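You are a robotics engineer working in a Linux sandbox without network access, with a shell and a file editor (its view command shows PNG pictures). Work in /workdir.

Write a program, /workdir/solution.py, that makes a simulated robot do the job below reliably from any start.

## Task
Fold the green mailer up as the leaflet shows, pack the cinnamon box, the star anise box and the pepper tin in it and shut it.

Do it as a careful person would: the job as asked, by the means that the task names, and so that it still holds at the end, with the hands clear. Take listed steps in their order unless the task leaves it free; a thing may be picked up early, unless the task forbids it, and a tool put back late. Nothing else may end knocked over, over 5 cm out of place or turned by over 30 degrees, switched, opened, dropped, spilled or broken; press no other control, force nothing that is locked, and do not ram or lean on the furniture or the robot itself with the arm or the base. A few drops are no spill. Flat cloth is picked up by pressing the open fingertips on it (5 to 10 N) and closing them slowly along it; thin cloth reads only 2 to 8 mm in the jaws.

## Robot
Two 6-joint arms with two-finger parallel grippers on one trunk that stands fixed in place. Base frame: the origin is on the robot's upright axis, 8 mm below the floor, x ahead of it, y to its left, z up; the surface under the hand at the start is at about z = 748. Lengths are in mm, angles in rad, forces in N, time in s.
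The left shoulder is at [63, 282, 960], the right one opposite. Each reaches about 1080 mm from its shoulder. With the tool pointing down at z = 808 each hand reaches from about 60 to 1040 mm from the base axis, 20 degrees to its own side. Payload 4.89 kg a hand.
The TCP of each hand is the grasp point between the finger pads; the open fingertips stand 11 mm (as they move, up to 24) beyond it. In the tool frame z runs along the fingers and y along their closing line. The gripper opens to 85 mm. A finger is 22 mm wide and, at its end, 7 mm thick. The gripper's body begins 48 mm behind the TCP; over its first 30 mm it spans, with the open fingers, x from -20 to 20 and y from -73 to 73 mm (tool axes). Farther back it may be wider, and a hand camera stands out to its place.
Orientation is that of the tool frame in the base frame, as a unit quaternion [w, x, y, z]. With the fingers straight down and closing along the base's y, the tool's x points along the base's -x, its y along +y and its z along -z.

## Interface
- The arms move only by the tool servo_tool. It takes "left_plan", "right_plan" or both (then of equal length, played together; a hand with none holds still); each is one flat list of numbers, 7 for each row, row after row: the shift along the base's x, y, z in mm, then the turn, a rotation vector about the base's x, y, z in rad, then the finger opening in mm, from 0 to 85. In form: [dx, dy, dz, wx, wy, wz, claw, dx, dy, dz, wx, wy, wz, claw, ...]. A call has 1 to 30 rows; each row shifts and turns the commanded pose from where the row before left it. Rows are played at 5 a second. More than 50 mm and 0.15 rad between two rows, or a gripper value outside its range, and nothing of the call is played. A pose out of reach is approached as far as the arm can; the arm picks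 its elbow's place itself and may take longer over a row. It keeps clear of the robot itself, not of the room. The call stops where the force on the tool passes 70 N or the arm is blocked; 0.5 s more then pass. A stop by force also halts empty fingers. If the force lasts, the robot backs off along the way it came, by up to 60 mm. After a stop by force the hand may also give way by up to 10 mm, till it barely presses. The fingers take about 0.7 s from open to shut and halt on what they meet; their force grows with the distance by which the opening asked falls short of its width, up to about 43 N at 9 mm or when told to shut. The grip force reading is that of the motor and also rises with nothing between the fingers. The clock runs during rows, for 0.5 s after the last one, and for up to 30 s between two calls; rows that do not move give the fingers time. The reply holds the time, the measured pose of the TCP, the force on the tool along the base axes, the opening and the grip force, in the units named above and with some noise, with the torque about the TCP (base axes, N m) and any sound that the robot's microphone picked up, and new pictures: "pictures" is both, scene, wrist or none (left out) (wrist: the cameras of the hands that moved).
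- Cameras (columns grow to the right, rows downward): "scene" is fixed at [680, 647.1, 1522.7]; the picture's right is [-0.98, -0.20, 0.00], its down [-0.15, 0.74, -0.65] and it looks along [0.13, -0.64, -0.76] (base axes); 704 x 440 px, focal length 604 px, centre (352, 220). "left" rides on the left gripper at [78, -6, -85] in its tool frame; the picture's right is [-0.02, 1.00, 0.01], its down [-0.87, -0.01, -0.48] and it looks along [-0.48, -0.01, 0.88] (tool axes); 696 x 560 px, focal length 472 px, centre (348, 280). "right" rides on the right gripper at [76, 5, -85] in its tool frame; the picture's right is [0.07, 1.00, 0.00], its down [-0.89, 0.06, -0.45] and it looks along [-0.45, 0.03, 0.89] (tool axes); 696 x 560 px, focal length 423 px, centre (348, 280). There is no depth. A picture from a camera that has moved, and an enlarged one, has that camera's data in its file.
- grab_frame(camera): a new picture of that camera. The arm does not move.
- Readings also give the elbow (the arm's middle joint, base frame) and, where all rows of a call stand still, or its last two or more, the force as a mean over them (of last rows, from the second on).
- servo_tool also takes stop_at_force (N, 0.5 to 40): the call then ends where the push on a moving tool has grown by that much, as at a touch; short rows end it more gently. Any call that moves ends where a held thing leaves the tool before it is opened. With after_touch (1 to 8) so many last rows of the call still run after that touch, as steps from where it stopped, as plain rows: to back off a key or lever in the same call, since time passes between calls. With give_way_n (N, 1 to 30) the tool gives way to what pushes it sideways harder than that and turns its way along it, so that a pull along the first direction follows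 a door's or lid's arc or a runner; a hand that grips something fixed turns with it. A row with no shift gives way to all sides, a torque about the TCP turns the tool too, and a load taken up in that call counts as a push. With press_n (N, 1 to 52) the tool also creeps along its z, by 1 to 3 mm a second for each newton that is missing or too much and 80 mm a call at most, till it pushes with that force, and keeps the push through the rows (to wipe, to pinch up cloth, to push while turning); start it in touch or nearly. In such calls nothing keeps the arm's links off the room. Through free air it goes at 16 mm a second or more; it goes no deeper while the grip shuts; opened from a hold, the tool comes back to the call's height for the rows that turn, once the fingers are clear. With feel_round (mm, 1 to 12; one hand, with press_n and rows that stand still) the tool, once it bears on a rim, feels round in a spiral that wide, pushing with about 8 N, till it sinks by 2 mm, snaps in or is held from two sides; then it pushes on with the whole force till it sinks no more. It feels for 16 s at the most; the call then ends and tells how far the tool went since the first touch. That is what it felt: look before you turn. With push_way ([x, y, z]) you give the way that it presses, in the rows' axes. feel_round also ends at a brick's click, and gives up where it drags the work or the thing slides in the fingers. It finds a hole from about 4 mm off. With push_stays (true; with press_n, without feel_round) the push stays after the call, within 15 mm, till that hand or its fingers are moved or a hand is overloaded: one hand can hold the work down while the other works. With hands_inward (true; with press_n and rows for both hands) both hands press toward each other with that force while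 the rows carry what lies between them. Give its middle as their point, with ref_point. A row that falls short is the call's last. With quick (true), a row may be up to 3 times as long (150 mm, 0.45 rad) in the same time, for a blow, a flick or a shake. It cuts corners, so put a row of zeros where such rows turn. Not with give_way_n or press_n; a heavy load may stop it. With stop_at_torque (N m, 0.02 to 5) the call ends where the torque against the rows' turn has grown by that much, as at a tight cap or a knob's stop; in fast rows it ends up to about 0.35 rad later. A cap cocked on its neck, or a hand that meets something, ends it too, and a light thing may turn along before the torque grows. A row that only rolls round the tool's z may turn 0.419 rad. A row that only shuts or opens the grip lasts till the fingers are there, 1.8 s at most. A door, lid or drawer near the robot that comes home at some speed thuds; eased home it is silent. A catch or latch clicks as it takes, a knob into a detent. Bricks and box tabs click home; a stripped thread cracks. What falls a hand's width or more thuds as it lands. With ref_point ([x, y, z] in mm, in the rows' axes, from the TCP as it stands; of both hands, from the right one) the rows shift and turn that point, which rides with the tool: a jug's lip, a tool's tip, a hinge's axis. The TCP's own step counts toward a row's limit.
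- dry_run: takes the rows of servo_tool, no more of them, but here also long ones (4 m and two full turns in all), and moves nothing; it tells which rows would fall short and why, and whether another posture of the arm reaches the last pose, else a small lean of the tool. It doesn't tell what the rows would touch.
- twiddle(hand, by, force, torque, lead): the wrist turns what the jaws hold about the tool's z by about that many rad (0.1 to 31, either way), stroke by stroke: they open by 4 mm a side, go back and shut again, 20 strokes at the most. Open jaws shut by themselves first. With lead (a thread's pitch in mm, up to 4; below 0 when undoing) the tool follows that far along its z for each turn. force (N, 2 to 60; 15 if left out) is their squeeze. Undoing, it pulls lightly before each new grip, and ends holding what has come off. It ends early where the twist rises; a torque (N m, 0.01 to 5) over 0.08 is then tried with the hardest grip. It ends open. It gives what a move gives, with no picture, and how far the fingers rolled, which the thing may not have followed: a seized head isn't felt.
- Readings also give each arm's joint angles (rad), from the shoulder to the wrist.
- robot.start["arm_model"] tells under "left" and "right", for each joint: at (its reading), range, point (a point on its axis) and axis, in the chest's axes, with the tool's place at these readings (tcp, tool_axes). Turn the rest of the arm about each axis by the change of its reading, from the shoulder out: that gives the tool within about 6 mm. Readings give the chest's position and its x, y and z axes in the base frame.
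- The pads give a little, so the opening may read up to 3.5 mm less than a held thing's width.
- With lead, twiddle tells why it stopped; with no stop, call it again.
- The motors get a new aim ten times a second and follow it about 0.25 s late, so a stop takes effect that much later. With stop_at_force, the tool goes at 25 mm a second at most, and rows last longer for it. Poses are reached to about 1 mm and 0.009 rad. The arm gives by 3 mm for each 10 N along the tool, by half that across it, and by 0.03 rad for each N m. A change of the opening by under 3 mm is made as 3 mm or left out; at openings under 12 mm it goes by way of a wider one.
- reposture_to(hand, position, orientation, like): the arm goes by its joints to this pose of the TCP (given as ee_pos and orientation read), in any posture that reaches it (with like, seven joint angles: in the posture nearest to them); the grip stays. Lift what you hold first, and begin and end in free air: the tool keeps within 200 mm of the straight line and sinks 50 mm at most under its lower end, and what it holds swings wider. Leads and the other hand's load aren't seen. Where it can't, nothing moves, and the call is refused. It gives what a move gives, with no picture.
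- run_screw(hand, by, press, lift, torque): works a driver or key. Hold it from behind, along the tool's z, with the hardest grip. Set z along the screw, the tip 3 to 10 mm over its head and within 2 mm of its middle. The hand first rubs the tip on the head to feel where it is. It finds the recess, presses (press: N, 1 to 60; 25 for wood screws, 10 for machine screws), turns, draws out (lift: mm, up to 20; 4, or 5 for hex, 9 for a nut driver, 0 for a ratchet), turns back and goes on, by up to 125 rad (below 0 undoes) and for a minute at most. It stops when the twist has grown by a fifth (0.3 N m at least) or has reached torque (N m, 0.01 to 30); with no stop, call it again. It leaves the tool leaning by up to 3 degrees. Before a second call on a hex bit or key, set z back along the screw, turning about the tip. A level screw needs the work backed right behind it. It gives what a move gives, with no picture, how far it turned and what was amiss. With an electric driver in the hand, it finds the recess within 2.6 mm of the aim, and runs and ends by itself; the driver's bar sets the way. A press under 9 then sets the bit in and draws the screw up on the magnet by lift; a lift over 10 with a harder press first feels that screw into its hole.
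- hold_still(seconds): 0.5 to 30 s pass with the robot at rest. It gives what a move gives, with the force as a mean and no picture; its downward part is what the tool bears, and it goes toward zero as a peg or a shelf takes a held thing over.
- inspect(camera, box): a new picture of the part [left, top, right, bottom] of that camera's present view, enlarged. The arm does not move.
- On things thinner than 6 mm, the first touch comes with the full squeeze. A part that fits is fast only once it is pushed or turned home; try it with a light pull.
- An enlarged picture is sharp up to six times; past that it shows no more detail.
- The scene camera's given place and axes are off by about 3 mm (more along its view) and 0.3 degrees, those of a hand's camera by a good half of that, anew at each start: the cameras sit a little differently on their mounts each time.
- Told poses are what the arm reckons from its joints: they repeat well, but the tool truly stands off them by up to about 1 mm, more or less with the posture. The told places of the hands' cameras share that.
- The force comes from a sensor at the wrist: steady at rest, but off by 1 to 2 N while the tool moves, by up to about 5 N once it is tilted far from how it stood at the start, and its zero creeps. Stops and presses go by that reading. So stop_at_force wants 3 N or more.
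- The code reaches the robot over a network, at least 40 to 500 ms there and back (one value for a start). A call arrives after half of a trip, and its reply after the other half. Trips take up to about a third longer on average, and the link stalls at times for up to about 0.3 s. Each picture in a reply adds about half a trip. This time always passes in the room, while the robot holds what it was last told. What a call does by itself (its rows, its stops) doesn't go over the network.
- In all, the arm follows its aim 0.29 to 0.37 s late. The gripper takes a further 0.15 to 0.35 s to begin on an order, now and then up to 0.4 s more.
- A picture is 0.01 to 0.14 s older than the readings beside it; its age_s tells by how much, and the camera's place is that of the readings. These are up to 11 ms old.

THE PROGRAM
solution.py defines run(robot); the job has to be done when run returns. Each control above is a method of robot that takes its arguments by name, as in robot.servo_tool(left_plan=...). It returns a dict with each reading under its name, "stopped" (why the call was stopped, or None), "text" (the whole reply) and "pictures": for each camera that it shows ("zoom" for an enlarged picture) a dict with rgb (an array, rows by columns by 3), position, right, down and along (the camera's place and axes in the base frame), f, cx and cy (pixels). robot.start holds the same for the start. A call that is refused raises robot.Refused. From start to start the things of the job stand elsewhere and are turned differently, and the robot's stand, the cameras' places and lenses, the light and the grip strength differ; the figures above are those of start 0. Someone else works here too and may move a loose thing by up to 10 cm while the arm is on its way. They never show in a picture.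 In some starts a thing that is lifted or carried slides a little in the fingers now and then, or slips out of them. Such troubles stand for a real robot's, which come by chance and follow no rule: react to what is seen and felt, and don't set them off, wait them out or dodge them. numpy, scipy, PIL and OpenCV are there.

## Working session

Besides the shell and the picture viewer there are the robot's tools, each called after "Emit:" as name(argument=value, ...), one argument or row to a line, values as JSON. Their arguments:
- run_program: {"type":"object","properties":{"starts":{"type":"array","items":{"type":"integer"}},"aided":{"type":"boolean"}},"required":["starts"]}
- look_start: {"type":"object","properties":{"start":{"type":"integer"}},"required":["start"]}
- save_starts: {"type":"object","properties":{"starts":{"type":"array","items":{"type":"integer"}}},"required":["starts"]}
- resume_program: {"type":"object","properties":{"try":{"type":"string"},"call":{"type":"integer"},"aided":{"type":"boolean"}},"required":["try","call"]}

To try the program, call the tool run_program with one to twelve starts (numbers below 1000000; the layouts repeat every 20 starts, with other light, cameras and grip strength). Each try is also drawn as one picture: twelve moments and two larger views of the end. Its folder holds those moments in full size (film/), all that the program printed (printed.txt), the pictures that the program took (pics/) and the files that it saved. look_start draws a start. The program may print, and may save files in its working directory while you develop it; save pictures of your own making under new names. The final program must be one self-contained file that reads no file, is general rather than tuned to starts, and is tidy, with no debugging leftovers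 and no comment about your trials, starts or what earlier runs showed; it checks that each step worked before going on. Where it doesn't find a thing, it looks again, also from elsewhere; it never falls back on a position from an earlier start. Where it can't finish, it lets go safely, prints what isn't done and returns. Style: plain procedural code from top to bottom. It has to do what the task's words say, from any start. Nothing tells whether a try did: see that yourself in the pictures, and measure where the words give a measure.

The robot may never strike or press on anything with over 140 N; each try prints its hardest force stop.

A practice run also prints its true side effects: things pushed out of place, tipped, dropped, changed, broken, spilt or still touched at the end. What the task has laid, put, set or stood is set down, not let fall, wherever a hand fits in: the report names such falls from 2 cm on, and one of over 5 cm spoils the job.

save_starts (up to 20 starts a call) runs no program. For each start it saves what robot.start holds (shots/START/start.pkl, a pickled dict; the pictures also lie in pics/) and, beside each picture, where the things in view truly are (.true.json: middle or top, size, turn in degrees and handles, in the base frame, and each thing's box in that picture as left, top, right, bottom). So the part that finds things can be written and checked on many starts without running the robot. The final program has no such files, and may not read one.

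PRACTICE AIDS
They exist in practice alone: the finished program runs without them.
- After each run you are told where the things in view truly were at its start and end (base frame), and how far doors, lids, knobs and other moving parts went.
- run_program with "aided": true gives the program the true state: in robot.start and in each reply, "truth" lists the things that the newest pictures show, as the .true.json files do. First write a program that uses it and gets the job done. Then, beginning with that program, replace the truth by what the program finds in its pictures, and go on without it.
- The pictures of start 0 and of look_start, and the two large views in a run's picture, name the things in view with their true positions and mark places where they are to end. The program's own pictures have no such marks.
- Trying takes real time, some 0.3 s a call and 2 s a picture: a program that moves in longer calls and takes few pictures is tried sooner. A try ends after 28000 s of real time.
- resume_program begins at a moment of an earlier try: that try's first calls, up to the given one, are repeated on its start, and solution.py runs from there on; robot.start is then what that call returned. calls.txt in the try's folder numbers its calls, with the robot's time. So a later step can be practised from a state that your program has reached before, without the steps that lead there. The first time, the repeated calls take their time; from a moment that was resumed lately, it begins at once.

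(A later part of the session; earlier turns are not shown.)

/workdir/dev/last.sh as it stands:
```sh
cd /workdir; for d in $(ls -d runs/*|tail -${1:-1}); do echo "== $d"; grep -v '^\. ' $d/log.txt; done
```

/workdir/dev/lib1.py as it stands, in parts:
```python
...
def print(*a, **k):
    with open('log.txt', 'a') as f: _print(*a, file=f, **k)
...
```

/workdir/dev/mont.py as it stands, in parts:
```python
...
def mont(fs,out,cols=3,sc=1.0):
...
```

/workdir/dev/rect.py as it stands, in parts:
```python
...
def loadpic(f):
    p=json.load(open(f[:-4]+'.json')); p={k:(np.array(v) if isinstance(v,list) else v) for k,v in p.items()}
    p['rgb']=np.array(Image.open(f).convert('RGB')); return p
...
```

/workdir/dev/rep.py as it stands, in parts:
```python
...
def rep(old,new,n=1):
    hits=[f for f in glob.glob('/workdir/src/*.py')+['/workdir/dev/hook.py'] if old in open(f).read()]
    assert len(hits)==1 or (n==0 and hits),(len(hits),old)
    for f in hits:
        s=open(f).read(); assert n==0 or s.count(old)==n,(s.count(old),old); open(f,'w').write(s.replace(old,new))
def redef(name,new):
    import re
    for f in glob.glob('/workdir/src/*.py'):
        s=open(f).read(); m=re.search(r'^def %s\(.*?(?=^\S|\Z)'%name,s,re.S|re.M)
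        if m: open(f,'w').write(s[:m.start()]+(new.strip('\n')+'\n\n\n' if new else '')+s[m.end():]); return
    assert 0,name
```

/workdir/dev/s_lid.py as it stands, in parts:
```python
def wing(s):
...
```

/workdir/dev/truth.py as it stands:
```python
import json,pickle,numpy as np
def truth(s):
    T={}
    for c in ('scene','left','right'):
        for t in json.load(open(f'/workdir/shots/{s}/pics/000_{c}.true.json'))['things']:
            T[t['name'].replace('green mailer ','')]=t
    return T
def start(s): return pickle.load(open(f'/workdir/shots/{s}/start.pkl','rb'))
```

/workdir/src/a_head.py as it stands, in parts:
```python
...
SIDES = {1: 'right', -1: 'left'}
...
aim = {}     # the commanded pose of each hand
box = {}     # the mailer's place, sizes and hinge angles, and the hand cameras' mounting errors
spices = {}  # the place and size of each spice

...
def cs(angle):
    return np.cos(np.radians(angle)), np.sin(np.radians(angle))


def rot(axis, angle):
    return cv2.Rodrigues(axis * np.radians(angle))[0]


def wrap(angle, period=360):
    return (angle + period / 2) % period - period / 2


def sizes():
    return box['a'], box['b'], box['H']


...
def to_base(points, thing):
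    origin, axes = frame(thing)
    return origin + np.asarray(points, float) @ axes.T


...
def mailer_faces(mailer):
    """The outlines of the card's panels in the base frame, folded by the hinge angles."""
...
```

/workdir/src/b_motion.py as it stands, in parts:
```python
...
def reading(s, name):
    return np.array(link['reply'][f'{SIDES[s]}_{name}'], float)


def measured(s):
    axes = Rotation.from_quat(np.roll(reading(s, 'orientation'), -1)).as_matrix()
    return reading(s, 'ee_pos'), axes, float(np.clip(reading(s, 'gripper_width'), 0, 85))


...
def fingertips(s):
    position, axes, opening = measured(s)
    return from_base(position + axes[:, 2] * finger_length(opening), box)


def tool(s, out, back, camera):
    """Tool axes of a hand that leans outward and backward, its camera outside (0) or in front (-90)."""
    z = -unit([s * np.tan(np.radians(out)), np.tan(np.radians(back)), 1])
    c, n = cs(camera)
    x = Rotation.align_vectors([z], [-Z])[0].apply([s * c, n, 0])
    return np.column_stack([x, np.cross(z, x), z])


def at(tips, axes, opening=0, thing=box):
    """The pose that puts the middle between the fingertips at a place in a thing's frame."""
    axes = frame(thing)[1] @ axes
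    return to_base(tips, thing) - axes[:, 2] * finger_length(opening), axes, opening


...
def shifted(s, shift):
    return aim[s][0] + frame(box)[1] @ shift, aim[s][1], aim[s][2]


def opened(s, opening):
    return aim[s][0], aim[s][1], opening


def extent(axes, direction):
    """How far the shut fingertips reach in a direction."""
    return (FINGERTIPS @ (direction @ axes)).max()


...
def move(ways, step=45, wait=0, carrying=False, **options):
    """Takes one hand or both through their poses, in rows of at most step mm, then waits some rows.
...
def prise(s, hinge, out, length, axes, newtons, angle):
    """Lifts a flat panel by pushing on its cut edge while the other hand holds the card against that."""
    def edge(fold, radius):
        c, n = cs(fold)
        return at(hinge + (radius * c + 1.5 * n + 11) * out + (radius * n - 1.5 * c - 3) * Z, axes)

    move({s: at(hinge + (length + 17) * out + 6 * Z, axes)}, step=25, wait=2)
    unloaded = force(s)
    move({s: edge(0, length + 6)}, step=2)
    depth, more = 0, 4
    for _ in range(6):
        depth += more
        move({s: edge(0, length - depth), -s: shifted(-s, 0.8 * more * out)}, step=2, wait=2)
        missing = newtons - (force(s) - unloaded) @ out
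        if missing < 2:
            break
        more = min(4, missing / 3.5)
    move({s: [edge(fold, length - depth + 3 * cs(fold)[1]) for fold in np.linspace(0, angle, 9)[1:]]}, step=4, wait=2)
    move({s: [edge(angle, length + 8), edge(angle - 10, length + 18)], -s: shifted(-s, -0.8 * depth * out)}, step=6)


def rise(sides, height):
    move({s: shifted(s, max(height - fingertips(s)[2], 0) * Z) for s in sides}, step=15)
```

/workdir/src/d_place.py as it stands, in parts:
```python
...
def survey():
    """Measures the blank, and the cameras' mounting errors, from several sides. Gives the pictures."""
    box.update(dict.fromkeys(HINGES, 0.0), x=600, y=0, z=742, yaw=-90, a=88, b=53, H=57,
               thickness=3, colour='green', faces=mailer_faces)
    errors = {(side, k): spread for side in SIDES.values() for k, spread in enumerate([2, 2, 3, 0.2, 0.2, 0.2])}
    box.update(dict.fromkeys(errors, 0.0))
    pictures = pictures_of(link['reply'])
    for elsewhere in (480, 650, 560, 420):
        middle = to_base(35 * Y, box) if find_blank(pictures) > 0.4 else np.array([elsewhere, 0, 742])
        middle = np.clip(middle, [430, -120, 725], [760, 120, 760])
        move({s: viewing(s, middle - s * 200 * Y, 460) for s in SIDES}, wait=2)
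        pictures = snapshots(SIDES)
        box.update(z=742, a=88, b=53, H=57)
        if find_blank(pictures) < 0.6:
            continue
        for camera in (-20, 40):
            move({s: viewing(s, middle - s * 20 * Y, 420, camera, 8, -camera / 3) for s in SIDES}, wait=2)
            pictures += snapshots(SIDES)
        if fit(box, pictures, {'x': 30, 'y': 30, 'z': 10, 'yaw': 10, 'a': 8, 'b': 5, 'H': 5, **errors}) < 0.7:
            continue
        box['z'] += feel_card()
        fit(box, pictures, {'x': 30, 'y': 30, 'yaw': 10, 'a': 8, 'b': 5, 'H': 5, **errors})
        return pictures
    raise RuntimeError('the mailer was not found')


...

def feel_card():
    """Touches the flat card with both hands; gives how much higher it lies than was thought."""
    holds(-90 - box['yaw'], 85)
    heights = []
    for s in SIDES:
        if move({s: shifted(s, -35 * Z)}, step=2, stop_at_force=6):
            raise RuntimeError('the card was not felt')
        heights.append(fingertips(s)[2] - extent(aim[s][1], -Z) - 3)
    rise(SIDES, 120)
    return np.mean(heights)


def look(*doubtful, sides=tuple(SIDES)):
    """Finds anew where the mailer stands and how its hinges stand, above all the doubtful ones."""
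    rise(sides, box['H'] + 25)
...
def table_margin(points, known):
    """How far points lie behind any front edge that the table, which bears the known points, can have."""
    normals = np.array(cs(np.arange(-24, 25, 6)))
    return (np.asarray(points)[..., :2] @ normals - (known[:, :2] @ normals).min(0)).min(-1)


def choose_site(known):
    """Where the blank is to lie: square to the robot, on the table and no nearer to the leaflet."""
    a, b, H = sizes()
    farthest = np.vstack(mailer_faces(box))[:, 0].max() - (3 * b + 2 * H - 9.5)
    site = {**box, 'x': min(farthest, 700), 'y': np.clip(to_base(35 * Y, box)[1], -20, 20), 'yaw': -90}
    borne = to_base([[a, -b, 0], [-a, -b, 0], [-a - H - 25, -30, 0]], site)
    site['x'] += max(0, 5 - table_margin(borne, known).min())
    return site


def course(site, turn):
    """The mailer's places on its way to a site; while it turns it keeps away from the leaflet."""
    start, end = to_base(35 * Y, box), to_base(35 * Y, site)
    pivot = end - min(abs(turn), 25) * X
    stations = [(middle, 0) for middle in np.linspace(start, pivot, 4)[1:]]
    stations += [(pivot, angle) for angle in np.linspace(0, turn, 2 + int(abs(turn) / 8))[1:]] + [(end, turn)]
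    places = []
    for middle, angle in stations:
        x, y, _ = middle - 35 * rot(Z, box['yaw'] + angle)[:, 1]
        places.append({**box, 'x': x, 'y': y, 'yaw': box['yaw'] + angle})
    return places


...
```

```bash
cd /workdir; for n in 41 45; do cat runs/042_start$n/printed.txt | cut -c1-400 | tail -8; tail -3 runs/042_start$n/calls.txt | cut -c1-600; done; cat dev/kin.py | head -70; cat dev/smoke.py
```

```text
  File "solution.py", line 589, in slide_to
    move({s: [(to_base(from_base(aim[s][0], box), place), frame(place)[1] @ axes.T @ aim[s][1], 0)
    ~~~~^^^^^^^^^^^^^^^^^^^^^^^^^^^^^^^^^^^^^^^^^^^^^^^^^^^^^^^^^^^^^^^^^^^^^^^^^^^^^^^^^^^^^^^^^^
              for place in stations] for s in SIDES}, step=8, wait=1)
              ^^^^^^^^^^^^^^^^^^^^^^^^^^^^^^^^^^^^^^^^^^^^^^^^^^^^^^^
  File "solution.py", line 228, in move
    raise RuntimeError(stopped or 'a pose is out of reach')
RuntimeError: stopped in row 6 (left hand): the force on the tool passed its limit at 70 N (the readings are from after the stop); the commanded pose is now the measured one
84 167.6 s servo_tool
85 169.0 s servo_tool
86 170.8 s servo_tool
    prise(1, np.array([25, -b, 1.5]), -Y, H, finger, 32 + 3 * attempt, 60)
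    ~~~~~^^^^^^^^^^^^^^^^^^^^^^^^^^^^^^^^^^^^^^^^^^^^^^^^^^^^^^^^^^^^^^^^^
  File "solution.py", line 270, in prise
    move({s: [edge(fold, length - depth + 3 * cs(fold)[1]) for fold in np.linspace(0, angle, 9)[1:]]}, step=4, wait=2)
    ~~~~^^^^^^^^^^^^^^^^^^^^^^^^^^^^^^^^^^^^^^^^^^^^^^^^^^^^^^^^^^^^^^^^^^^^^^^^^^^^^^^^^^^^^^^^^^^^^^^^^^^^^^^^^^^^^^
  File "solution.py", line 228, in move
    raise RuntimeError(stopped or 'a pose is out of reach')
RuntimeError: stopped in row 6 (left hand): the force on the tool passed its limit at 70 N (the readings are from after the stop); the commanded pose is now the measured one
68 132.9 s servo_tool
69 134.3 s servo_tool
70 136.0 s servo_tool
import numpy as np, pickle
from scipy.spatial.transform import Rotation as Rot
AM=pickle.load(open('/workdir/shots/0/start.pkl','rb'))['arm_model']
CH=np.array([0,0,960.]); IDX=[0,1,3,4,5,6]
def rv(w):
    t=np.linalg.norm(w)
    if t<1e-12: return np.eye(3)
    k=w/t; K=np.array([[0,-k[2],k[1]],[k[2],0,-k[0]],[-k[1],k[0],0]]); return np.eye(3)+np.sin(t)*K+(1-np.cos(t))*K@K
def fk(h,q):
    m=AM[h]; R=np.eye(3); t=CH.copy(); pts=[];axs=[]
    for j,i in enumerate(IDX):
        p=np.array(m['point'][i]); ax=np.array(m['axis'][i]); pts.append(R@p+t); axs.append(R@ax)
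        Q=rv(ax*(q[j]-m['at'][i])); t=t+R@(p-Q@p); R=R@Q
    return R@np.array(m['tcp'])+t, R@np.array(m['tool_axes']).T, np.array(pts), np.array(axs)
def ik(h,p,R,q=None):
    m=AM[h]; lo,hi=np.array(m['range'])[IDX].T
    q=np.array(m['at'])[IDX] if q is None else q.copy()
    for it in range(120):
        c,Rc,pts,axs=fk(h,q)
        e=np.r_[(p-c)/300,Rot.from_matrix(R@Rc.T).as_rotvec()]
        if np.linalg.norm(e)<1e-4: return q,True
        J=np.vstack([np.cross(axs,c-pts).T/300,axs.T])
        d=np.linalg.solve(J.T@J+1e-4*np.eye(6),J.T@e); d*=min(1,0.2/np.abs(d).max()); q=np.clip(q+d,lo,hi)
    return q,False
def tiplen(w): return 11+np.sqrt(57.5**2-(37-(85-w)/2)**2)-44
def hand_boxes(w):
    T=tiplen(w); o=w/2; L=[]
    for s in (1,-1):
        def add(n,x,y0,y1,z0,z1): L.append((n,[-x,min(s*y0,s*y1),z0],[x,max(s*y0,s*y1),z1]))
        add('pad',11,o,o+6.5,T-37,T); add('back',8,o+6,o+12.5,T-43,T-6); add('knuckle',14,o+2,o+29,T-56,T-42)
        top=60+4*w/85
        for k in range(4):
            z1=T-56+(-72-(T-56))*k/4; z0=T-56+(-72-(T-56))*(k+1)/4
            add('link',20,max(2,o+2-(o-5)*(k+1)/3),max(o+29+(top-o-29)*min(1,(k+1.6)/4),o+29+(top-o-29)*k/4),z0,z1)
    L+=[('palm',[-20,-43,-103],[20,43,-65]),('palm',[-15,-22,-70],[15,22,-48]),('drv',[-13,-50-18*w/85,-78-17*w/85],[13,50+18*w/85,-65]),('body',[-38,-24,-200],[38,24,-102]),('body',[-24,-38,-200],[24,38,-102]),('box',[-55,-18,-121],[-29,18,-83]),('cam',[64,-20,-118],[102,20,-83]),('stalk',[38,-9,-130],[70,9,-104])]
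    return L
def boxpts(lo,hi,step=7):
    g=[np.linspace(l,u,max(2,int((u-l)/step)+2)) for l,u in zip(lo,hi)]
    P=np.stack(np.meshgrid(*g),-1).reshape(-1,3); return P[((P==lo)|(P==hi)).any(1)]
_c={}
def hand_pts(w):
    k=round(w)
    if k not in _c:
        L=hand_boxes(k); ps=[boxpts(np.array(l,float),np.array(u,float)) for n,l,u in L]
        _c[k]=(np.vstack(ps),np.concatenate([[n]*len(p) for (n,_,_),p in zip(L,ps)]))
    return _c[k]
def dist_to_hand(P,pose,skip=()):
    Q=(P-pose[0])@pose[1]; best=(1e9,'',0)
    for n,l,u in hand_boxes(pose[2]):
        if n in skip: continue
        d=np.maximum(np.array(l)-Q,Q-np.array(u)); d=np.linalg.norm(np.maximum(d,0),axis=1)+np.minimum(d.max(1),0)
        i=d.argmin()
        if d[i]<best[0]: best=(d[i],n,i)
    return best
def hands_gap(A,Bp):
    P,n=hand_pts(A[2]); d=dist_to_hand(P@A[1].T+A[0],Bp); return round(float(d[0]),1),str(n[d[2]]),d[1]
def arm_balls(h,q):
    c,R,p,ax=fk(h,q); z=R[:,2]; w3=c-242*z; u=(w3-p[4])/100
    seg=[(c-110*z,c-265*z,43),(w3,p[4]-25*u,43),(p[4],p[3],45),(p[3],p[2],48),(p[2],p[1]+(p[2]-p[0]),62)]
    return np.vstack([np.c_[np.linspace(s,e,12),[r]*12] for s,e,r in seg])
def arms_gap(ql,qr):
    A=arm_balls('left',ql);Bb=arm_balls('right',qr)
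    return (np.linalg.norm(A[:,None,:3]-Bb[None,:,:3],axis=2)-A[:,None,3]-Bb[None,:,3]).min()
def lowest(pose,skip=('pad','back')):
    P,n=hand_pts(pose[2]); z=(P@pose[1].T+pose[0])[:,2]+1e3*np.isin(n,skip); return round(float(z.min()),1),str(n[z.argmin()])
"""Runs the program on a physics-free stand-in: catches Python errors, IK trouble, low arms and hand collisions."""
import sys,glob; sys.path.insert(0,'/workdir/dev')
exec(compile(''.join(open(f).read() for f in sorted(glob.glob('/workdir/src/*.py'))),'/workdir/solution.py','exec'))
import kin; from truth import truth,start
class Robot:
    class Refused(Exception): pass
    def __init__(s,n):
        s.start=start(n); T=truth(n); m=T['green mailer']; s.z=m['foot_top_z'][0]; link['reply']=s.start; s.pose={h:measured(h) for h in SIDES}; s.t=0; s.calls=0; s.pics=0
        s.box=dict(x=m['centre'][0],y=m['centre'][1],z=s.z,yaw=m['yaw'],a=m['size'][0]/2,b=m['size'][1]/2,H=57); s.follow=False; s.held={}
        s.items={k:dict(x=T[k]['centre'][0],y=T[k]['centre'][1],z=s.z,yaw=T[k]['yaw'],length=T[k]['size'][0],width=T[k]['size'][1],height=18) for k in LOOKS}
        s.q={h:np.array(s.start[SIDES[h]+'_joint angles'])[kin.IDX] for h in SIDES}; s.worst={}
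    def reply(s,stopped=None):
        r=dict(text='heard: click',stopped=stopped,time=s.t,pictures={})
        for h,n in SIDES.items():
            p,R,w=s.pose[h]; low=(p+R[:,2]*finger_length(w))[2]-extent(R,-Z)
            f=[0,0,3*max(0,s.z+3-low)]
            r.update({n+'_ee_pos':p,n+'_orientation':np.roll(Rotation.from_matrix(R).as_quat(),1),n+'_gripper_width':s.items[s.held[h][0]]['width'] if h in s.held else max(w,2.9),n+'_ft_force':f,n+'_mean force':f,n+'_grasp_force':15*(h in s.held)})
        return r
    def hold_still(s,seconds): s.t+=seconds; return s.reply()
    def note(s,k,v,lim):
        fr=sys._getframe(2)
        while fr.f_code.co_name in ('move','call','carry'): fr=fr.f_back
        key=(k,fr.f_back.f_code.co_name+'>'+fr.f_code.co_name)
        if v<lim and v<s.worst.get(key,(1e9,))[0]: s.worst[key]=(round(v),fr.f_lineno-fr.f_code.co_firstlineno)
    def servo_tool(s,stop_at_force=None,**k):
        plans={h:np.reshape(k[n+'_plan'],(-1,7)) for h,n in SIDES.items() if n+'_plan' in k}; s.calls+=1; s.t+=.8
        for i in range(len(next(iter(plans.values())))):
            s.t+=.2
            for h,P in plans.items():
                r=P[i]; assert np.linalg.norm(r[:3])<=50 and np.linalg.norm(r[3:6])<=.15 and 0<=r[6]<=85 and len(P)<=30,r
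                p,R,w=s.pose[h]=(s.pose[h][0]+r[:3],Rotation.from_rotvec(r[3:6]).as_matrix()@s.pose[h][1],r[6]); tip=p+R[:,2]*finger_length(w); yaw=np.degrees(np.arctan2(R[1,1],R[0,1]))
                if h in s.held:
                    n,off,dy=s.held[h]; it=s.items[n]; it['x'],it['y'],it['z']=p+R@off; it['yaw']=yaw+dy
                    if w>it['width']: del s.held[h]; it['z']=s.z
                else:
                    for n,it in s.items.items():
                        if np.linalg.norm(tip-frame(it)[0])<32 and 15<w<it['width']: s.held[h]=(n,(frame(it)[0]-p)@R,it['yaw']-yaw)
                if r[:6].any() and (i%2 or i==len(P)-1):
                    s.q[h],ok=kin.ik(SIDES[h],p,R,s.q[h]); s.note('ik',ok,1); A=kin.arm_balls(SIDES[h],s.q[h]); s.note('low',(A[:,2]-A[:,3]).min()-s.z,30)
                    if not ok: s.q[h]=np.array(s.start[SIDES[h]+'_joint angles'])[kin.IDX]
                    g=kin.arms_gap(s.q[-1],s.q[1]); s.note('arms',g,20)
                    if g<150: s.note('hands',kin.hands_gap(s.pose[1],s.pose[-1])[0],12)
                if stop_at_force and (s.items[s.held[h][0]]['z']<s.z if h in s.held else tip[2]-extent(R,-Z)<s.z+3 and w<1): return s.reply('touch')
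        if sys._getframe(3).f_code.co_name in ('slide_to','prise'): s.follow=True
        return s.reply()
    def grab_frame(s,camera):
        h=1 if camera=='right' else -1; p0=s.start['pictures'][camera]; keep=link['reply']; link['reply']=s.start; c0,R0,_=measured(h); link['reply']=keep; p,R,w=s.pose[h]; Q=R@R0.T; s.pics+=1
        pic=dict(p0,position=p+Q@(p0['position']-c0),**{k:Q@p0[k] for k in ('right','down','along')}); c=dict(pic,camera='x',axes=np.column_stack([pic[k] for k in ('right','down','along')]))
        im=np.full((560,696,3),130,np.uint8)
        im[silhouette([project(c,f) for f in mailer_faces(box if s.follow else s.box)],(560,696))>0]=(55,95,60)
        for n,it in s.items.items(): im[silhouette([project(c,f) for f in (tin_faces if n==TIN else carton_faces)(it)],(560,696))>0]={TIN:(200,200,200),ANISE:(160,50,45),CINNAMON:(190,145,40)}[n]
        pic['rgb']=im; return dict(s.reply(),pictures={camera:pic})
for n in sys.argv[1:]:
    box.clear(); spices.clear(); r=Robot(n); run(r)
    print(n,'t=%.0f calls=%d pics=%d end %.0f %.0f'%(r.t,r.calls,r.pics,box['x'],box['y']),*['%s %s:%d=%d;'%(*k,v[1],v[0]) for k,v in r.worst.items() if k[1]!='prise_front_wall>prise' or k[0]!='hands'][:8])
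```

```bash
cd /workdir; sh dev/last.sh 1 | cut -c1-220; cat dev/layouts.py
```

```text
== runs/042_start50
prepare @0 t=155   | err 0 -1 0 
  at 748 18 -87 abH [86.5 49.8 52.6] true [86.  49.5 53.2] dz -1.1
prise_front_wall @70 t=195  fw=30 | err 0 0 -0 
crease_back_wall @88 t=238  fw=47 bw=27 | err -0 -1 1 fw 69/47
raise_lid @107 t=275  bw=46 | err 0 -0 -0 fw 69/47
make_room @120 t=275   | err 0 -0 -0 fw 69/47
stand_back_wall @120 t=328  bw=152 lbe=-23 rbe=-23 | err 1 -1 0 fw 69/47 bw 92/152
stand_front_wall @135 t=377  fw=83 bw=91 | err 0 -1 -0 fw 119/83
fold_ears 1 @149 t=424  bw=75 rbe=94 rfe=94 | err 1 -1 -0 bw 90/75
fold_ears -1 @165 t=470  lbe=94 lfe=94 | err -0 -1 -0 
prise_side -1 @181 t=507  liw=24 | err 1 -1 0 lwt 15/0 liw 12/24
  ! 217 roll_side ['heard: click']
roll_side -1 @198 t=590  fw=90 bw=92 low=88 lbe=90 lfe=90 liw=98 lwt=81 | err -0 -1 -0 
prise_side 1 @228 t=627  riw=25 | err -0 -1 -0 rwt 15/0 riw 12/25
  ! 264 roll_side ['heard: click']
roll_side 1 @245 t=709  row=90 rbe=89 rfe=89 riw=98 rwt=80 | err 0 -1 -1 
pack_spice star anise box @275 t=754   | err 0 -2 -0 
  lies 37 17 10 yaw 0 tilt 0 aim 42 17 3 w 40.8/41
pack_spice pepper tin @296 t=798   | err 1 -2 -1 
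  lies -39 22 12 yaw -49 tilt 0 aim -45 21 3 w 44.4/45
pack_spice cinnamon box @317 t=840   | err 1 -2 -1 
  lies -2 4 12 yaw 0 tilt 0 aim -1 4 3 w 27.6/28
<lambda> @338 t=845   | err 0 -2 -1 
fold_wing 1 @342 t=880  rlw=94 | err 0 -2 0 
fold_flap @356 t=924  tf=52 | err -0 -2 0 
fold_wing -1 @373 t=959  llw=93 | err -0 -1 0 
  ! 388 shut_lid ['right hand out of reach, approached as far as the arm can: row 10 (row 10: joint 3 at its end (1 is at the shoulder); short by 24.0 mm and 0.0 rad)']
  EXC RuntimeError('a pose is out of reach') [('shut_lid', 1078), ('move', 228)]
shut_lid @387 t=963 FAILED  | err -0 -1 0 
import sys; sys.path.insert(0,'/workdir/dev')
exec(open('/workdir/dev/off.py').read())
from truth import truth as TR; from rect import loadpic,proj
import cv2; from PIL import Image
tiles=[]; sc=.27
for s in map(int,sys.argv[1:]):
    T=TR(s); m=T['green mailer']; z=m['foot_top_z'][0]
    yy,xx=np.meshgrid(np.arange(650,-650,-1/sc),np.arange(1350,50,-1/sc)); P=np.stack([xx,yy,xx*0+z],-1)
    out=np.zeros(xx.shape+(3,),np.uint8)
    for c in ('scene','left','right'):
        p=loadpic(f'/workdir/shots/{s}/pics/000_{c}.png'); u,v=proj(p,P); h,w=p['rgb'].shape[:2]; ok=(u>=0)&(u<w)&(v>=0)&(v<h)
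        im=cv2.remap(p['rgb'],u.astype('f4'),v.astype('f4'),cv2.INTER_LINEAR); ok&=(im.max(2)>35)|(c=='scene'); out[ok]=im[ok]
    out=(255*(out/255.)**.7).astype(np.uint8)
    px=lambda Q:np.int32(np.c_[(650-Q[:,1])*sc,(1350-Q[:,0])*sc])
    setup(m['size'][0]/2,m['size'][1]/2,57)
    for n,Q in folded({},False).items(): cv2.polylines(out,[px(Q@rot(Z,m['yaw']).T+m['centre'])],True,(0,255,0) if n!='base' else (255,255,0))
    for n,t in T.items():
        if n.endswith('box') or 'tin' in n or 'leaf' in n:
            Q=np.array([[1,1,0],[1,-1,0],[-1,-1,0],[-1,1,0]])*np.array(t['size'])/2; cv2.polylines(out,[px(Q@rot(Z,t['yaw']).T+t['centre'])],True,(255,0,255))
    cv2.putText(out,'%d: %d %d %d'%(s,*m['centre'][:2],m['yaw']),(4,340),0,.5,(255,255,0)); cv2.drawMarker(out,tuple(px(np.array([[600,0]]))[0]),(255,0,0),0,8)
    tiles.append(out)
Image.fromarray(np.vstack([np.hstack(tiles[i:i+5]) for i in range(0,len(tiles),5)])).save('/workdir/dev/v.png')
```

```bash
cd /workdir; python3 dev/layouts.py $(seq 0 19) && python3 -c "
from PIL import Image; print(Image.open('dev/v.png').size)"
```

```text
(1760, 1408)
```

View /workdir/dev/v.png

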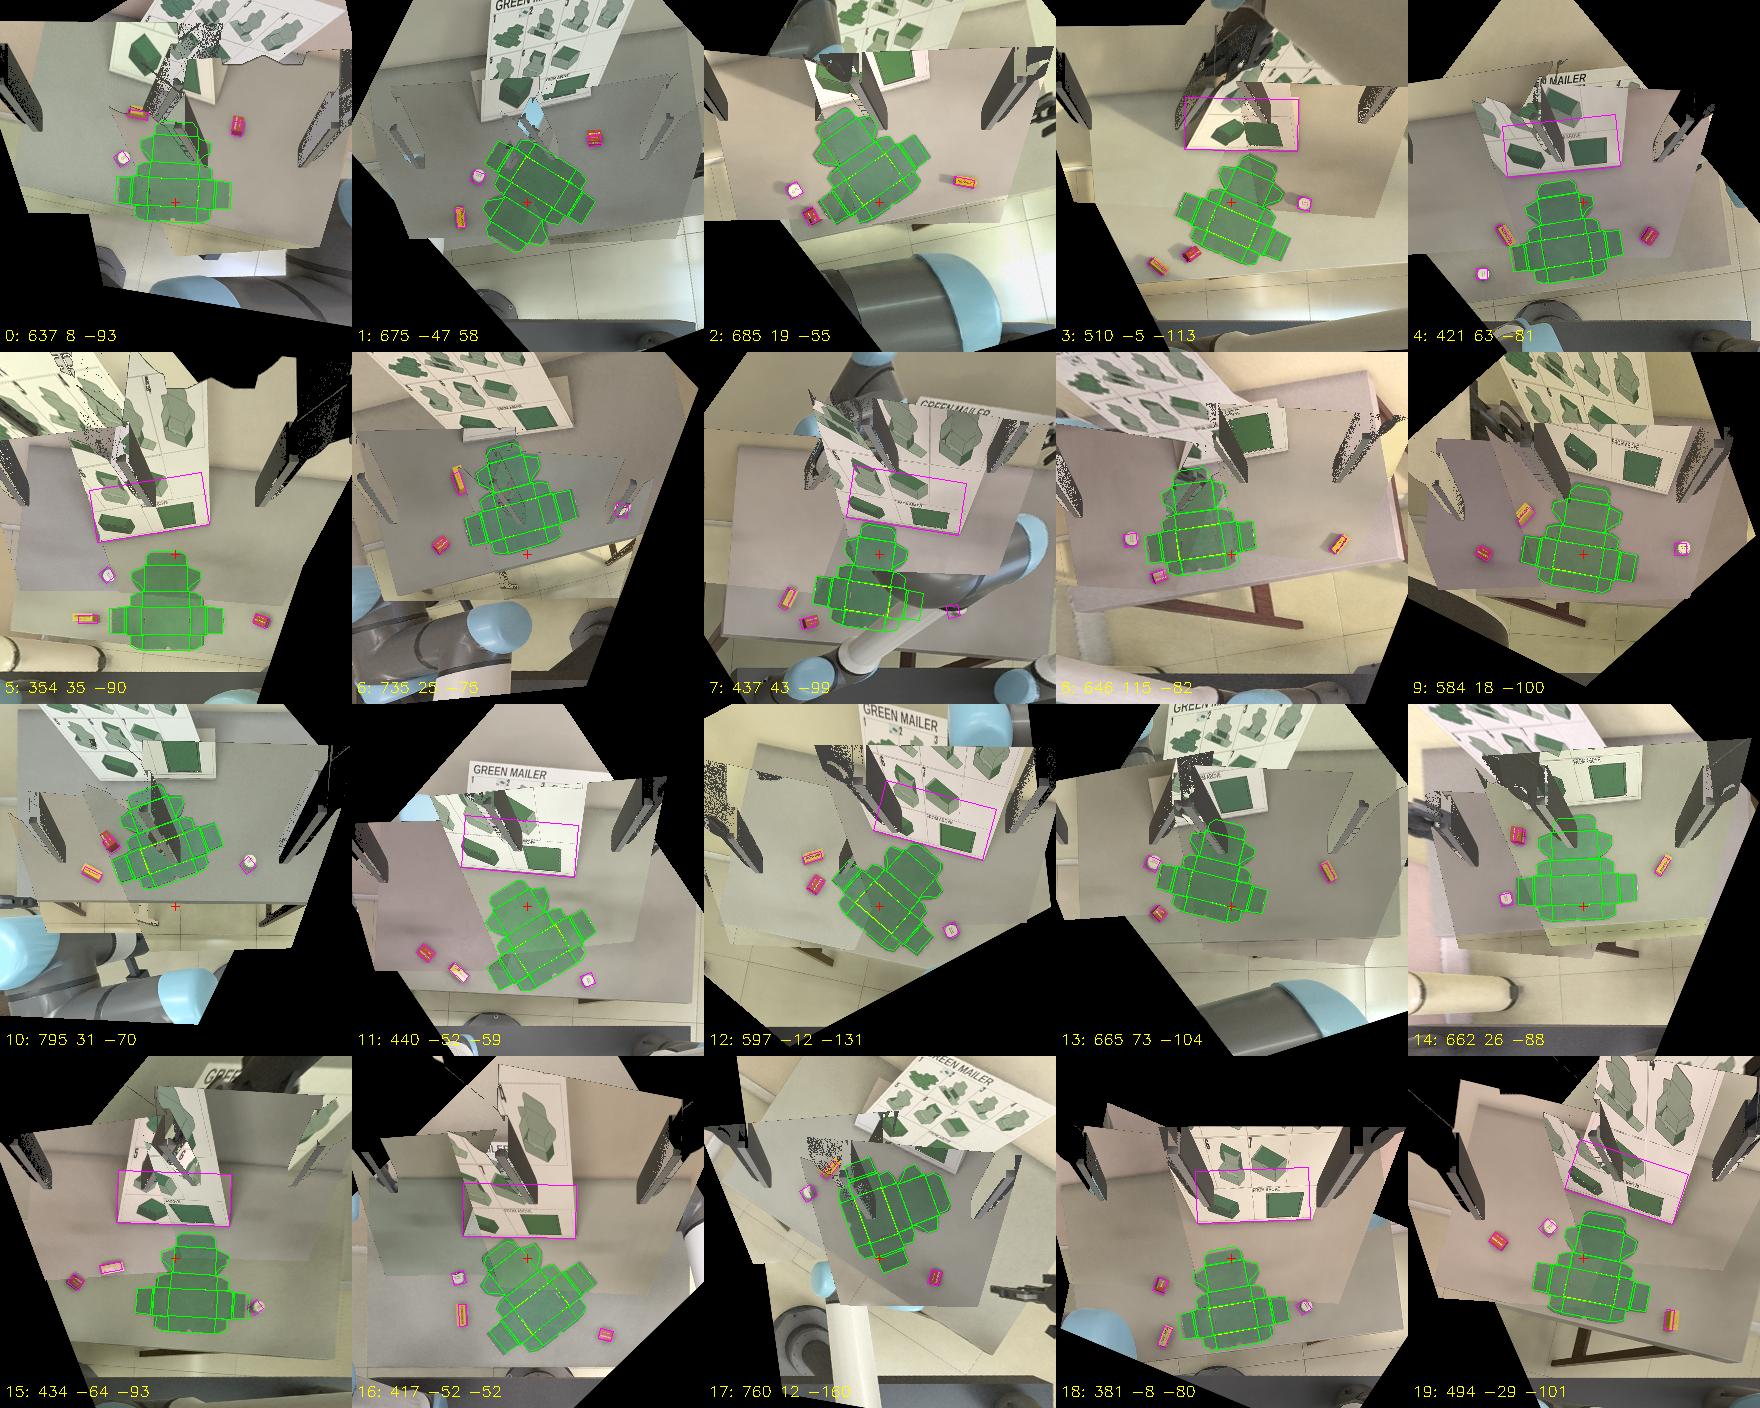

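```bash
cd /workdir; cat dev/rep.py; cat dev/truth.py; grep -n "slide_to\|crease_back" runs/042_start50/log.txt | cut -c1-170 | head -24
```

```text
import glob
def rep(old,new,n=1):
    hits=[f for f in glob.glob('/workdir/src/*.py')+['/workdir/dev/hook.py'] if old in open(f).read()]
    assert len(hits)==1 or (n==0 and hits),(len(hits),old)
    for f in hits:
        s=open(f).read(); assert n==0 or s.count(old)==n,(s.count(old),old); open(f,'w').write(s.replace(old,new))
def redef(name,new):
    import re
    for f in glob.glob('/workdir/src/*.py'):
        s=open(f).read(); m=re.search(r'^def %s\(.*?(?=^\S|\Z)'%name,s,re.S|re.M)
        if m: open(f,'w').write(s[:m.start()]+(new.strip('\n')+'\n\n\n' if new else '')+s[m.end():]); return
    assert 0,name
import json,pickle,numpy as np
def truth(s):
    T={}
    for c in ('scene','left','right'):
        for t in json.load(open(f'/workdir/shots/{s}/pics/000_{c}.true.json'))['things']:
            T[t['name'].replace('green mailer ','')]=t
    return T
def start(s): return pickle.load(open(f'/workdir/shots/{s}/start.pkl','rb'))
52:. 66 slide_to:11 t=150 R[98 -90 4] w0.0 F[1 -6 14] L[-112 -14 4] w0.0 F[-3 -4 13]  box -4 -51 -17
74:. 89 crease_back_wall:9 t=199 R[34 -87 82] w60.4 F[1 0 0] L[-46 83 25] w0.0 F[-0 1 -1]  box 0 0 -0
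79:. 94 crease_back_wall:11 t=212 R[35 -54 29] w61.6 F[3 -8 6] L[-46 85 10] w0.0 F[-0 -7 36] fw=47 box 0 1 -0
80:. 95 crease_back_wall:12 t=214 R[34 -49 28] w3.2 F[-1 7 2] L[-46 85 10] w0.0 F[-1 -6 36] fw=88 box 1 2 -0
81:. 96 crease_back_wall:13 t=217 R[34 -2 111] w3.2 F[-3 -1 -4] L[-46 86 10] w0.0 F[-0 -6 36] bw=57 fw=33 low=2 box 1 25 -0 tilt 57
82:. 97 crease_back_wall:14 t=222 L[-46 86 10] w0.0 F[-0 -6 36]  box 1 25 -0 tilt 57
83:. 98 crease_back_wall:15 t=224 R[34 -34 79] w3.2 F[-2 7 -2] L[-46 85 10] w0.0 F[-1 -6 37] bw=31 fw=58 row=2 box 1 9 -0 tilt 31
84:. 99 crease_back_wall:16 t=226 L[-46 83 21] w0.0 F[-0 0 -2]  box 2 8 -0 tilt 31
85:. 100 crease_back_wall:17 t=228 L[-111 -1 160] w0.0 F[-0 1 -1]  box 2 8 -0 tilt 31
86:. 101 crease_back_wall:18 t=230 R[35 -50 28] w2.8 F[2 1 6] bw=27 fw=90 box 1 -0 -0
87:. 102 crease_back_wall:19 t=232 R[35 -51 27] w60.0 F[0 0 1] fw=47 low=0 box 1 17 1
88:. 103 crease_back_wall:20 t=234 R[35 -61 83] w60.0 F[0 1 -0]  box 1 17 1
91:crease_back_wall @88 t=238  fw=47 bw=27 | err -0 -1 1 fw 69/47
```

```bash
cd /workdir; d=runs/042_start50; python3 - <<'E'
import pickle,glob
for f in sorted(glob.glob('/workdir/runs/042_start50/snap*.pkl')):
    s=pickle.load(open(f,'rb'))
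    if s['by']=='pack': print(f[-7:-4],end=' ')
E
ls $d/pics | tr '\n' ' ' | cut -c1-1500; cat dev/mont.py
```

```text
289 296 310 317 331 338 000_left.json 000_left.png 000_right.json 000_right.png 000_scene.json 000_scene.png 002_right.json 002_right.png 003_left.json 003_left.png 006_right.json 006_right.png 007_left.json 007_left.png 009_right.json 009_right.png 010_left.json 010_left.png 021_right.json 021_right.png 022_left.json 022_left.png 026_left.json 026_left.png 029_left.json 029_left.png 040_left.json 040_left.png 044_right.json 044_right.png 047_right.json 047_right.png 058_right.json 058_right.png 062_left.json 062_left.png 064_left.json 064_left.png 075_left.json 075_left.png 078_right.json 078_right.png 079_left.json 079_left.png 091_right.json 091_right.png 092_left.json 092_left.png 113_right.json 113_right.png 114_left.json 114_left.png 135_right.json 135_right.png 136_left.json 136_left.png 151_right.json 151_right.png 152_left.json 152_left.png 168_right.json 168_right.png 169_left.json 169_left.png 184_right.json 184_right.png 185_left.json 185_left.png 202_right.json 202_right.png 203_left.json 203_left.png 220_right.json 220_right.png 221_left.json 221_left.png 238_right.json 238_right.png 239_left.json 239_left.png 271_right.json 271_right.png 272_left.json 272_left.png 289_right.json 289_right.png 290_left.json 290_left.png 322_right.json 322_right.png 323_left.json 323_left.png 326_right.json 326_right.png 327_left.json 327_left.png 330_left.json 330_left.png 332_left.json 332_left.png 337_left.json 337_left.png 345_left.json 345_left.png 348_right.json 348_right.png 349_left.json 349_lef
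import sys,glob
from PIL import Image, ImageDraw
def mont(fs,out,cols=3,sc=1.0):
    ims=[Image.open(f).convert('RGB') for f in fs]
    ims=[i.resize((int(i.width*sc),int(i.height*sc)),Image.LANCZOS) for i in ims]
    w=max(i.width for i in ims);h=max(i.height for i in ims)
    W=Image.new('RGB',(w*min(cols,len(ims)),h*((len(ims)+cols-1)//cols)))
    d=ImageDraw.Draw(W)
    for k,i in enumerate(ims):
        W.paste(i,((k%cols)*w,(k//cols)*h)); d.text(((k%cols)*w+3,(k//cols)*h+3),fs[k].split('/')[-1][:-4],fill=(255,255,0))
    W.save(out)
if __name__=='__main__':
    mont(sys.argv[3:],'/workdir/dev/v.png',int(sys.argv[1]),float(sys.argv[2]))
```

```bash
cd /workdir; cat > dev/snaps.py <<'E'
"""pairs the saved program state (snapNNN.pkl) with the pictures of a run"""
import glob,pickle,json,numpy as np
from PIL import Image
def pairs(d):
    S=sorted(glob.glob(d+'/snap*.pkl'),key=lambda f:int(f.split('snap')[-1][:-4])); P=sorted((f for f in glob.glob(d+'/pics/*.png') if not f.split('/')[-1].startswith('000_')),key=lambda f:int(f.split('/')[-1].split('_')[0]))
    P=P[len(P)-len(S):]
    return [dict(pickle.load(open(s,'rb')),n=int(s.split('snap')[-1][:-4]),png=p) for s,p in zip(S,P)]
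def reply(png):
    j=json.load(open(png[:-4]+'.json')); cam=png.split('_')[-1][:-4]
    from rect import loadpic
    return {'pictures':{cam:loadpic(png)}}
def program():
    return compile(''.join(open(f).read() for f in sorted(glob.glob('/workdir/src/*.py'))),'/workdir/solution.py','exec')
E
cat dev/rect.py | head -12; python3 - <<'E'
import sys; sys.path.insert(0,'/workdir/dev')
from snaps import *; from mont import mont
mont([s['png'] for s in pairs('/workdir/runs/042_start50') if s['by']=='pack'],'/workdir/dev/v.png',2,0.75)
E
```

```text
import json,numpy as np,cv2
from PIL import Image
def loadpic(f):
    p=json.load(open(f[:-4]+'.json')); p={k:(np.array(v) if isinstance(v,list) else v) for k,v in p.items()}
    p['rgb']=np.array(Image.open(f).convert('RGB')); return p
def proj(p,P):
    d=P-p['position']; z=d@p['along']; return p['cx']+p['f']*(d@p['right'])/z-0.5, p['cy']+p['f']*(d@p['down'])/z-0.5
def rect(ps,o,ex,ey,xr,yr,sc,grid=10):
    X,Y=np.meshgrid(np.arange(xr[0],xr[1],1/sc),np.arange(yr[1],yr[0],-1/sc))
    P=np.array(o)+X[...,None]*np.array(ex)+Y[...,None]*np.array(ey)
    out=np.zeros(X.shape+(3,),np.uint8)
    for p in ps:
```

View /workdir/dev/v.png

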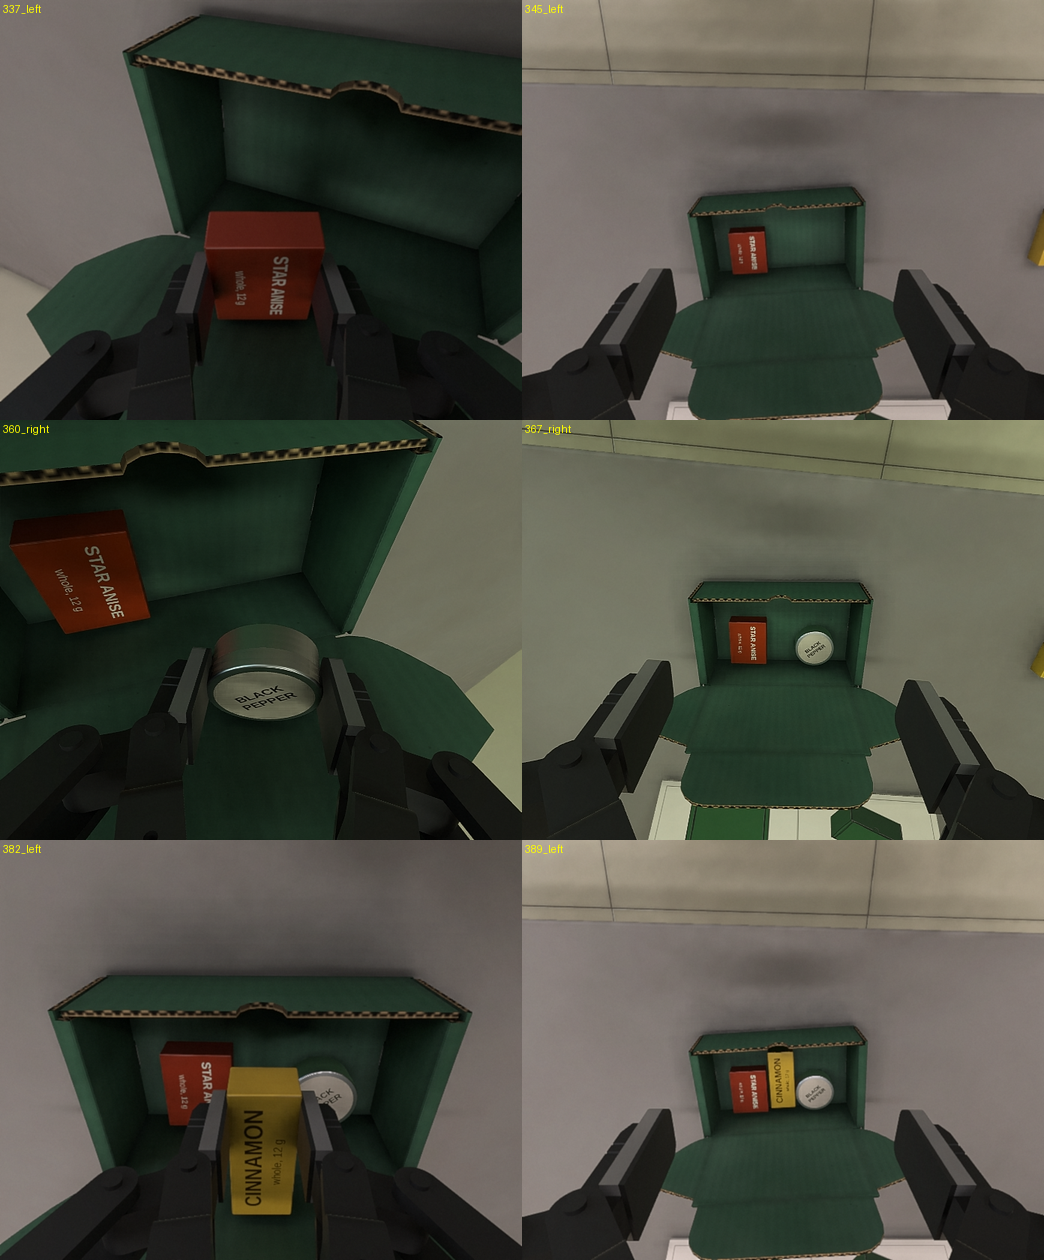

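```bash
cd /workdir
python3 - <<'E'
import sys; sys.path.insert(0,'/workdir/dev')
from rep import *
rep("spices = {}  # the place","site = {}    # where the mailer is to stand while it is folded\nspices = {}  # the place")
# ---- prise
rep("""    def edge(fold, radius):
        c, n = cs(fold)
        return at(hinge + (radius * c + 1.5 * n + 11) * out + (radius * n - 1.5 * c - 3) * Z, axes)
""","""    def edge(fold, radius, lower=3):
        c, n = cs(fold)
        return at(hinge + (radius * c + 1.5 * n + 11) * out + (radius * n - 1.5 * c - lower) * Z, axes)
""")
rep("move({s: edge(0, length + 6)}, step=2)","move({s: [edge(0, length + 6, -1.2), edge(0, length + 1, -1.2), edge(0, length + 1)]}, step=1.5)")
rep("def rise(sides, height):",'''def withdraw():
    """Sets down and lets go of whatever is held, and draws both hands back."""
    for s in SIDES:
        aim[s] = measured(s)[:2] + (aim[s][2],)
        if reading(s, 'gripper_width') > aim[s][2] + 1.2 > 20:
            move({s: shifted(s, -fingertips(s)[2] * Z)}, step=5, stop_at_force=4)
        if fingertips(s)[2] < 2 * box['H'] + 2 * box['b']:
            move({s: opened(s, min(measured(s)[2] + 12, 85))}, wait=3)
            move({s: (aim[s][0] - 70 * aim[s][1][:, 2], *aim[s][1:])}, step=10)


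def rise(sides, height):''')
# ---- placing
redef('holds','')
redef('feel_card','''
def feel_card():
    """Touches the flat card with both hands; gives how much higher it lies than was thought."""
    square = rot(Z, -90 - box['yaw'])
    move({s: [at(square @ [85 * s, 0, z] + 5 * Y, square @ tool(s, 12, 0, -90)) for z in (170, 25)] for s in SIDES},
         wait=1)
    heights = []
    for s in SIDES:
        if move({s: shifted(s, -35 * Z)}, step=2, stop_at_force=6):
            raise RuntimeError('the card was not felt')
        heights.append(fingertips(s)[2] - extent(aim[s][1], -Z) - 3)
    rise(SIDES, 120)
    return np.mean(heights)
''')
redef('choose_site','''
def choose_site(known):
    """The blank is to lie square to the robot, on the table and no nearer to the leaflet than it is."""
    a, b, H = sizes()
    farthest = np.vstack(mailer_faces(box))[:, 0].max() - (3 * b + 2 * H - 9.5)
    site.update(x=min(farthest, 700), y=np.clip(to_base(35 * Y, box)[1], -20, 20), z=box['z'], yaw=-90)
    borne = to_base([[a, -b, 0], [-a, -b, 0], [-a - H - 25, -30, 0]], site)
    site['x'] += max(0, 5 - table_margin(borne, known).min())


def off_site():
    return abs(wrap(site['yaw'] - box['yaw'])) > 4 or np.hypot(site['x'] - box['x'], site['y'] - box['y']) > 12
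''')
rep("def course(site, turn):\n    \"\"\"The mailer's places on its way to a site;","def course(turn):\n    \"\"\"The blank's places on its way to the site;")
redef('slide_to','''
def slide_to_site():
    """Slides and turns the flat blank, stroke by stroke, with a hand in each notch between ear and wing."""
    a, b, H = sizes()

    def in_notch(s, out, z, place=box):
        return at([s * (a + 13 + out), b + H + 10 + out / 5, z], tool(s, 3, 0, -90), 0, place)

    for _ in range(8):
        if not off_site():
            return
        turn = wrap(site['yaw'] - box['yaw'])
        stroke = np.clip(turn, -80, 80)
        stations = course(stroke)[:None if stroke == turn else -1]
        move({s: [in_notch(s, 20, 150), in_notch(s, 20, 12)] for s in SIDES}, wait=1)
        move({s: [in_notch(s, 20, 0.5), in_notch(s, 0, 0.5)] for s in SIDES}, step=3)
        move({s: [in_notch(s, 0, 0.5, place) for place in stations] for s in SIDES}, step=8, wait=1)
        box.update(stations[-1])
        move({s: in_notch(s, 10, 2) for s in SIDES}, step=5)
        look()
    raise RuntimeError('the mailer would not slide into place')
''')
E
grep -n "site" src/e_spices.py | cut -c1-150
```

```text
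91:def clearance(points, site):
92:    """How far points lie outside the way of the blank to its site and the room that folding needs."""
94:    x, y, _ = from_base(points, site).T
95:    beside = np.maximum(abs(x) - (a + 2 * H + 90), y - 125 - outward(site))
96:    swept = np.vstack([face for place in course(site, wrap(site['yaw'] - box['yaw'])) for face in mailer_faces(place)])
102:def outward(site):
104:    return np.clip(460 - site['x'], 0, 85)
107:def free_place(name, site, known, pictures):
110:    places = np.array([[site['x'] + x, site['y'] - hand_for(here) * y, box['z']]
113:    cost += 3 * np.maximum(spices[name]['width'] / 2 + 20 - clearance(places, site), 0)
127:def put_aside(name, site, known, pictures):
131:        if spice['x'] > 435 and clearance(np.vstack(spice['faces'](spice)), site).min() > 0:
133:        x, y, z = free_place(name, site, known, pictures)
```

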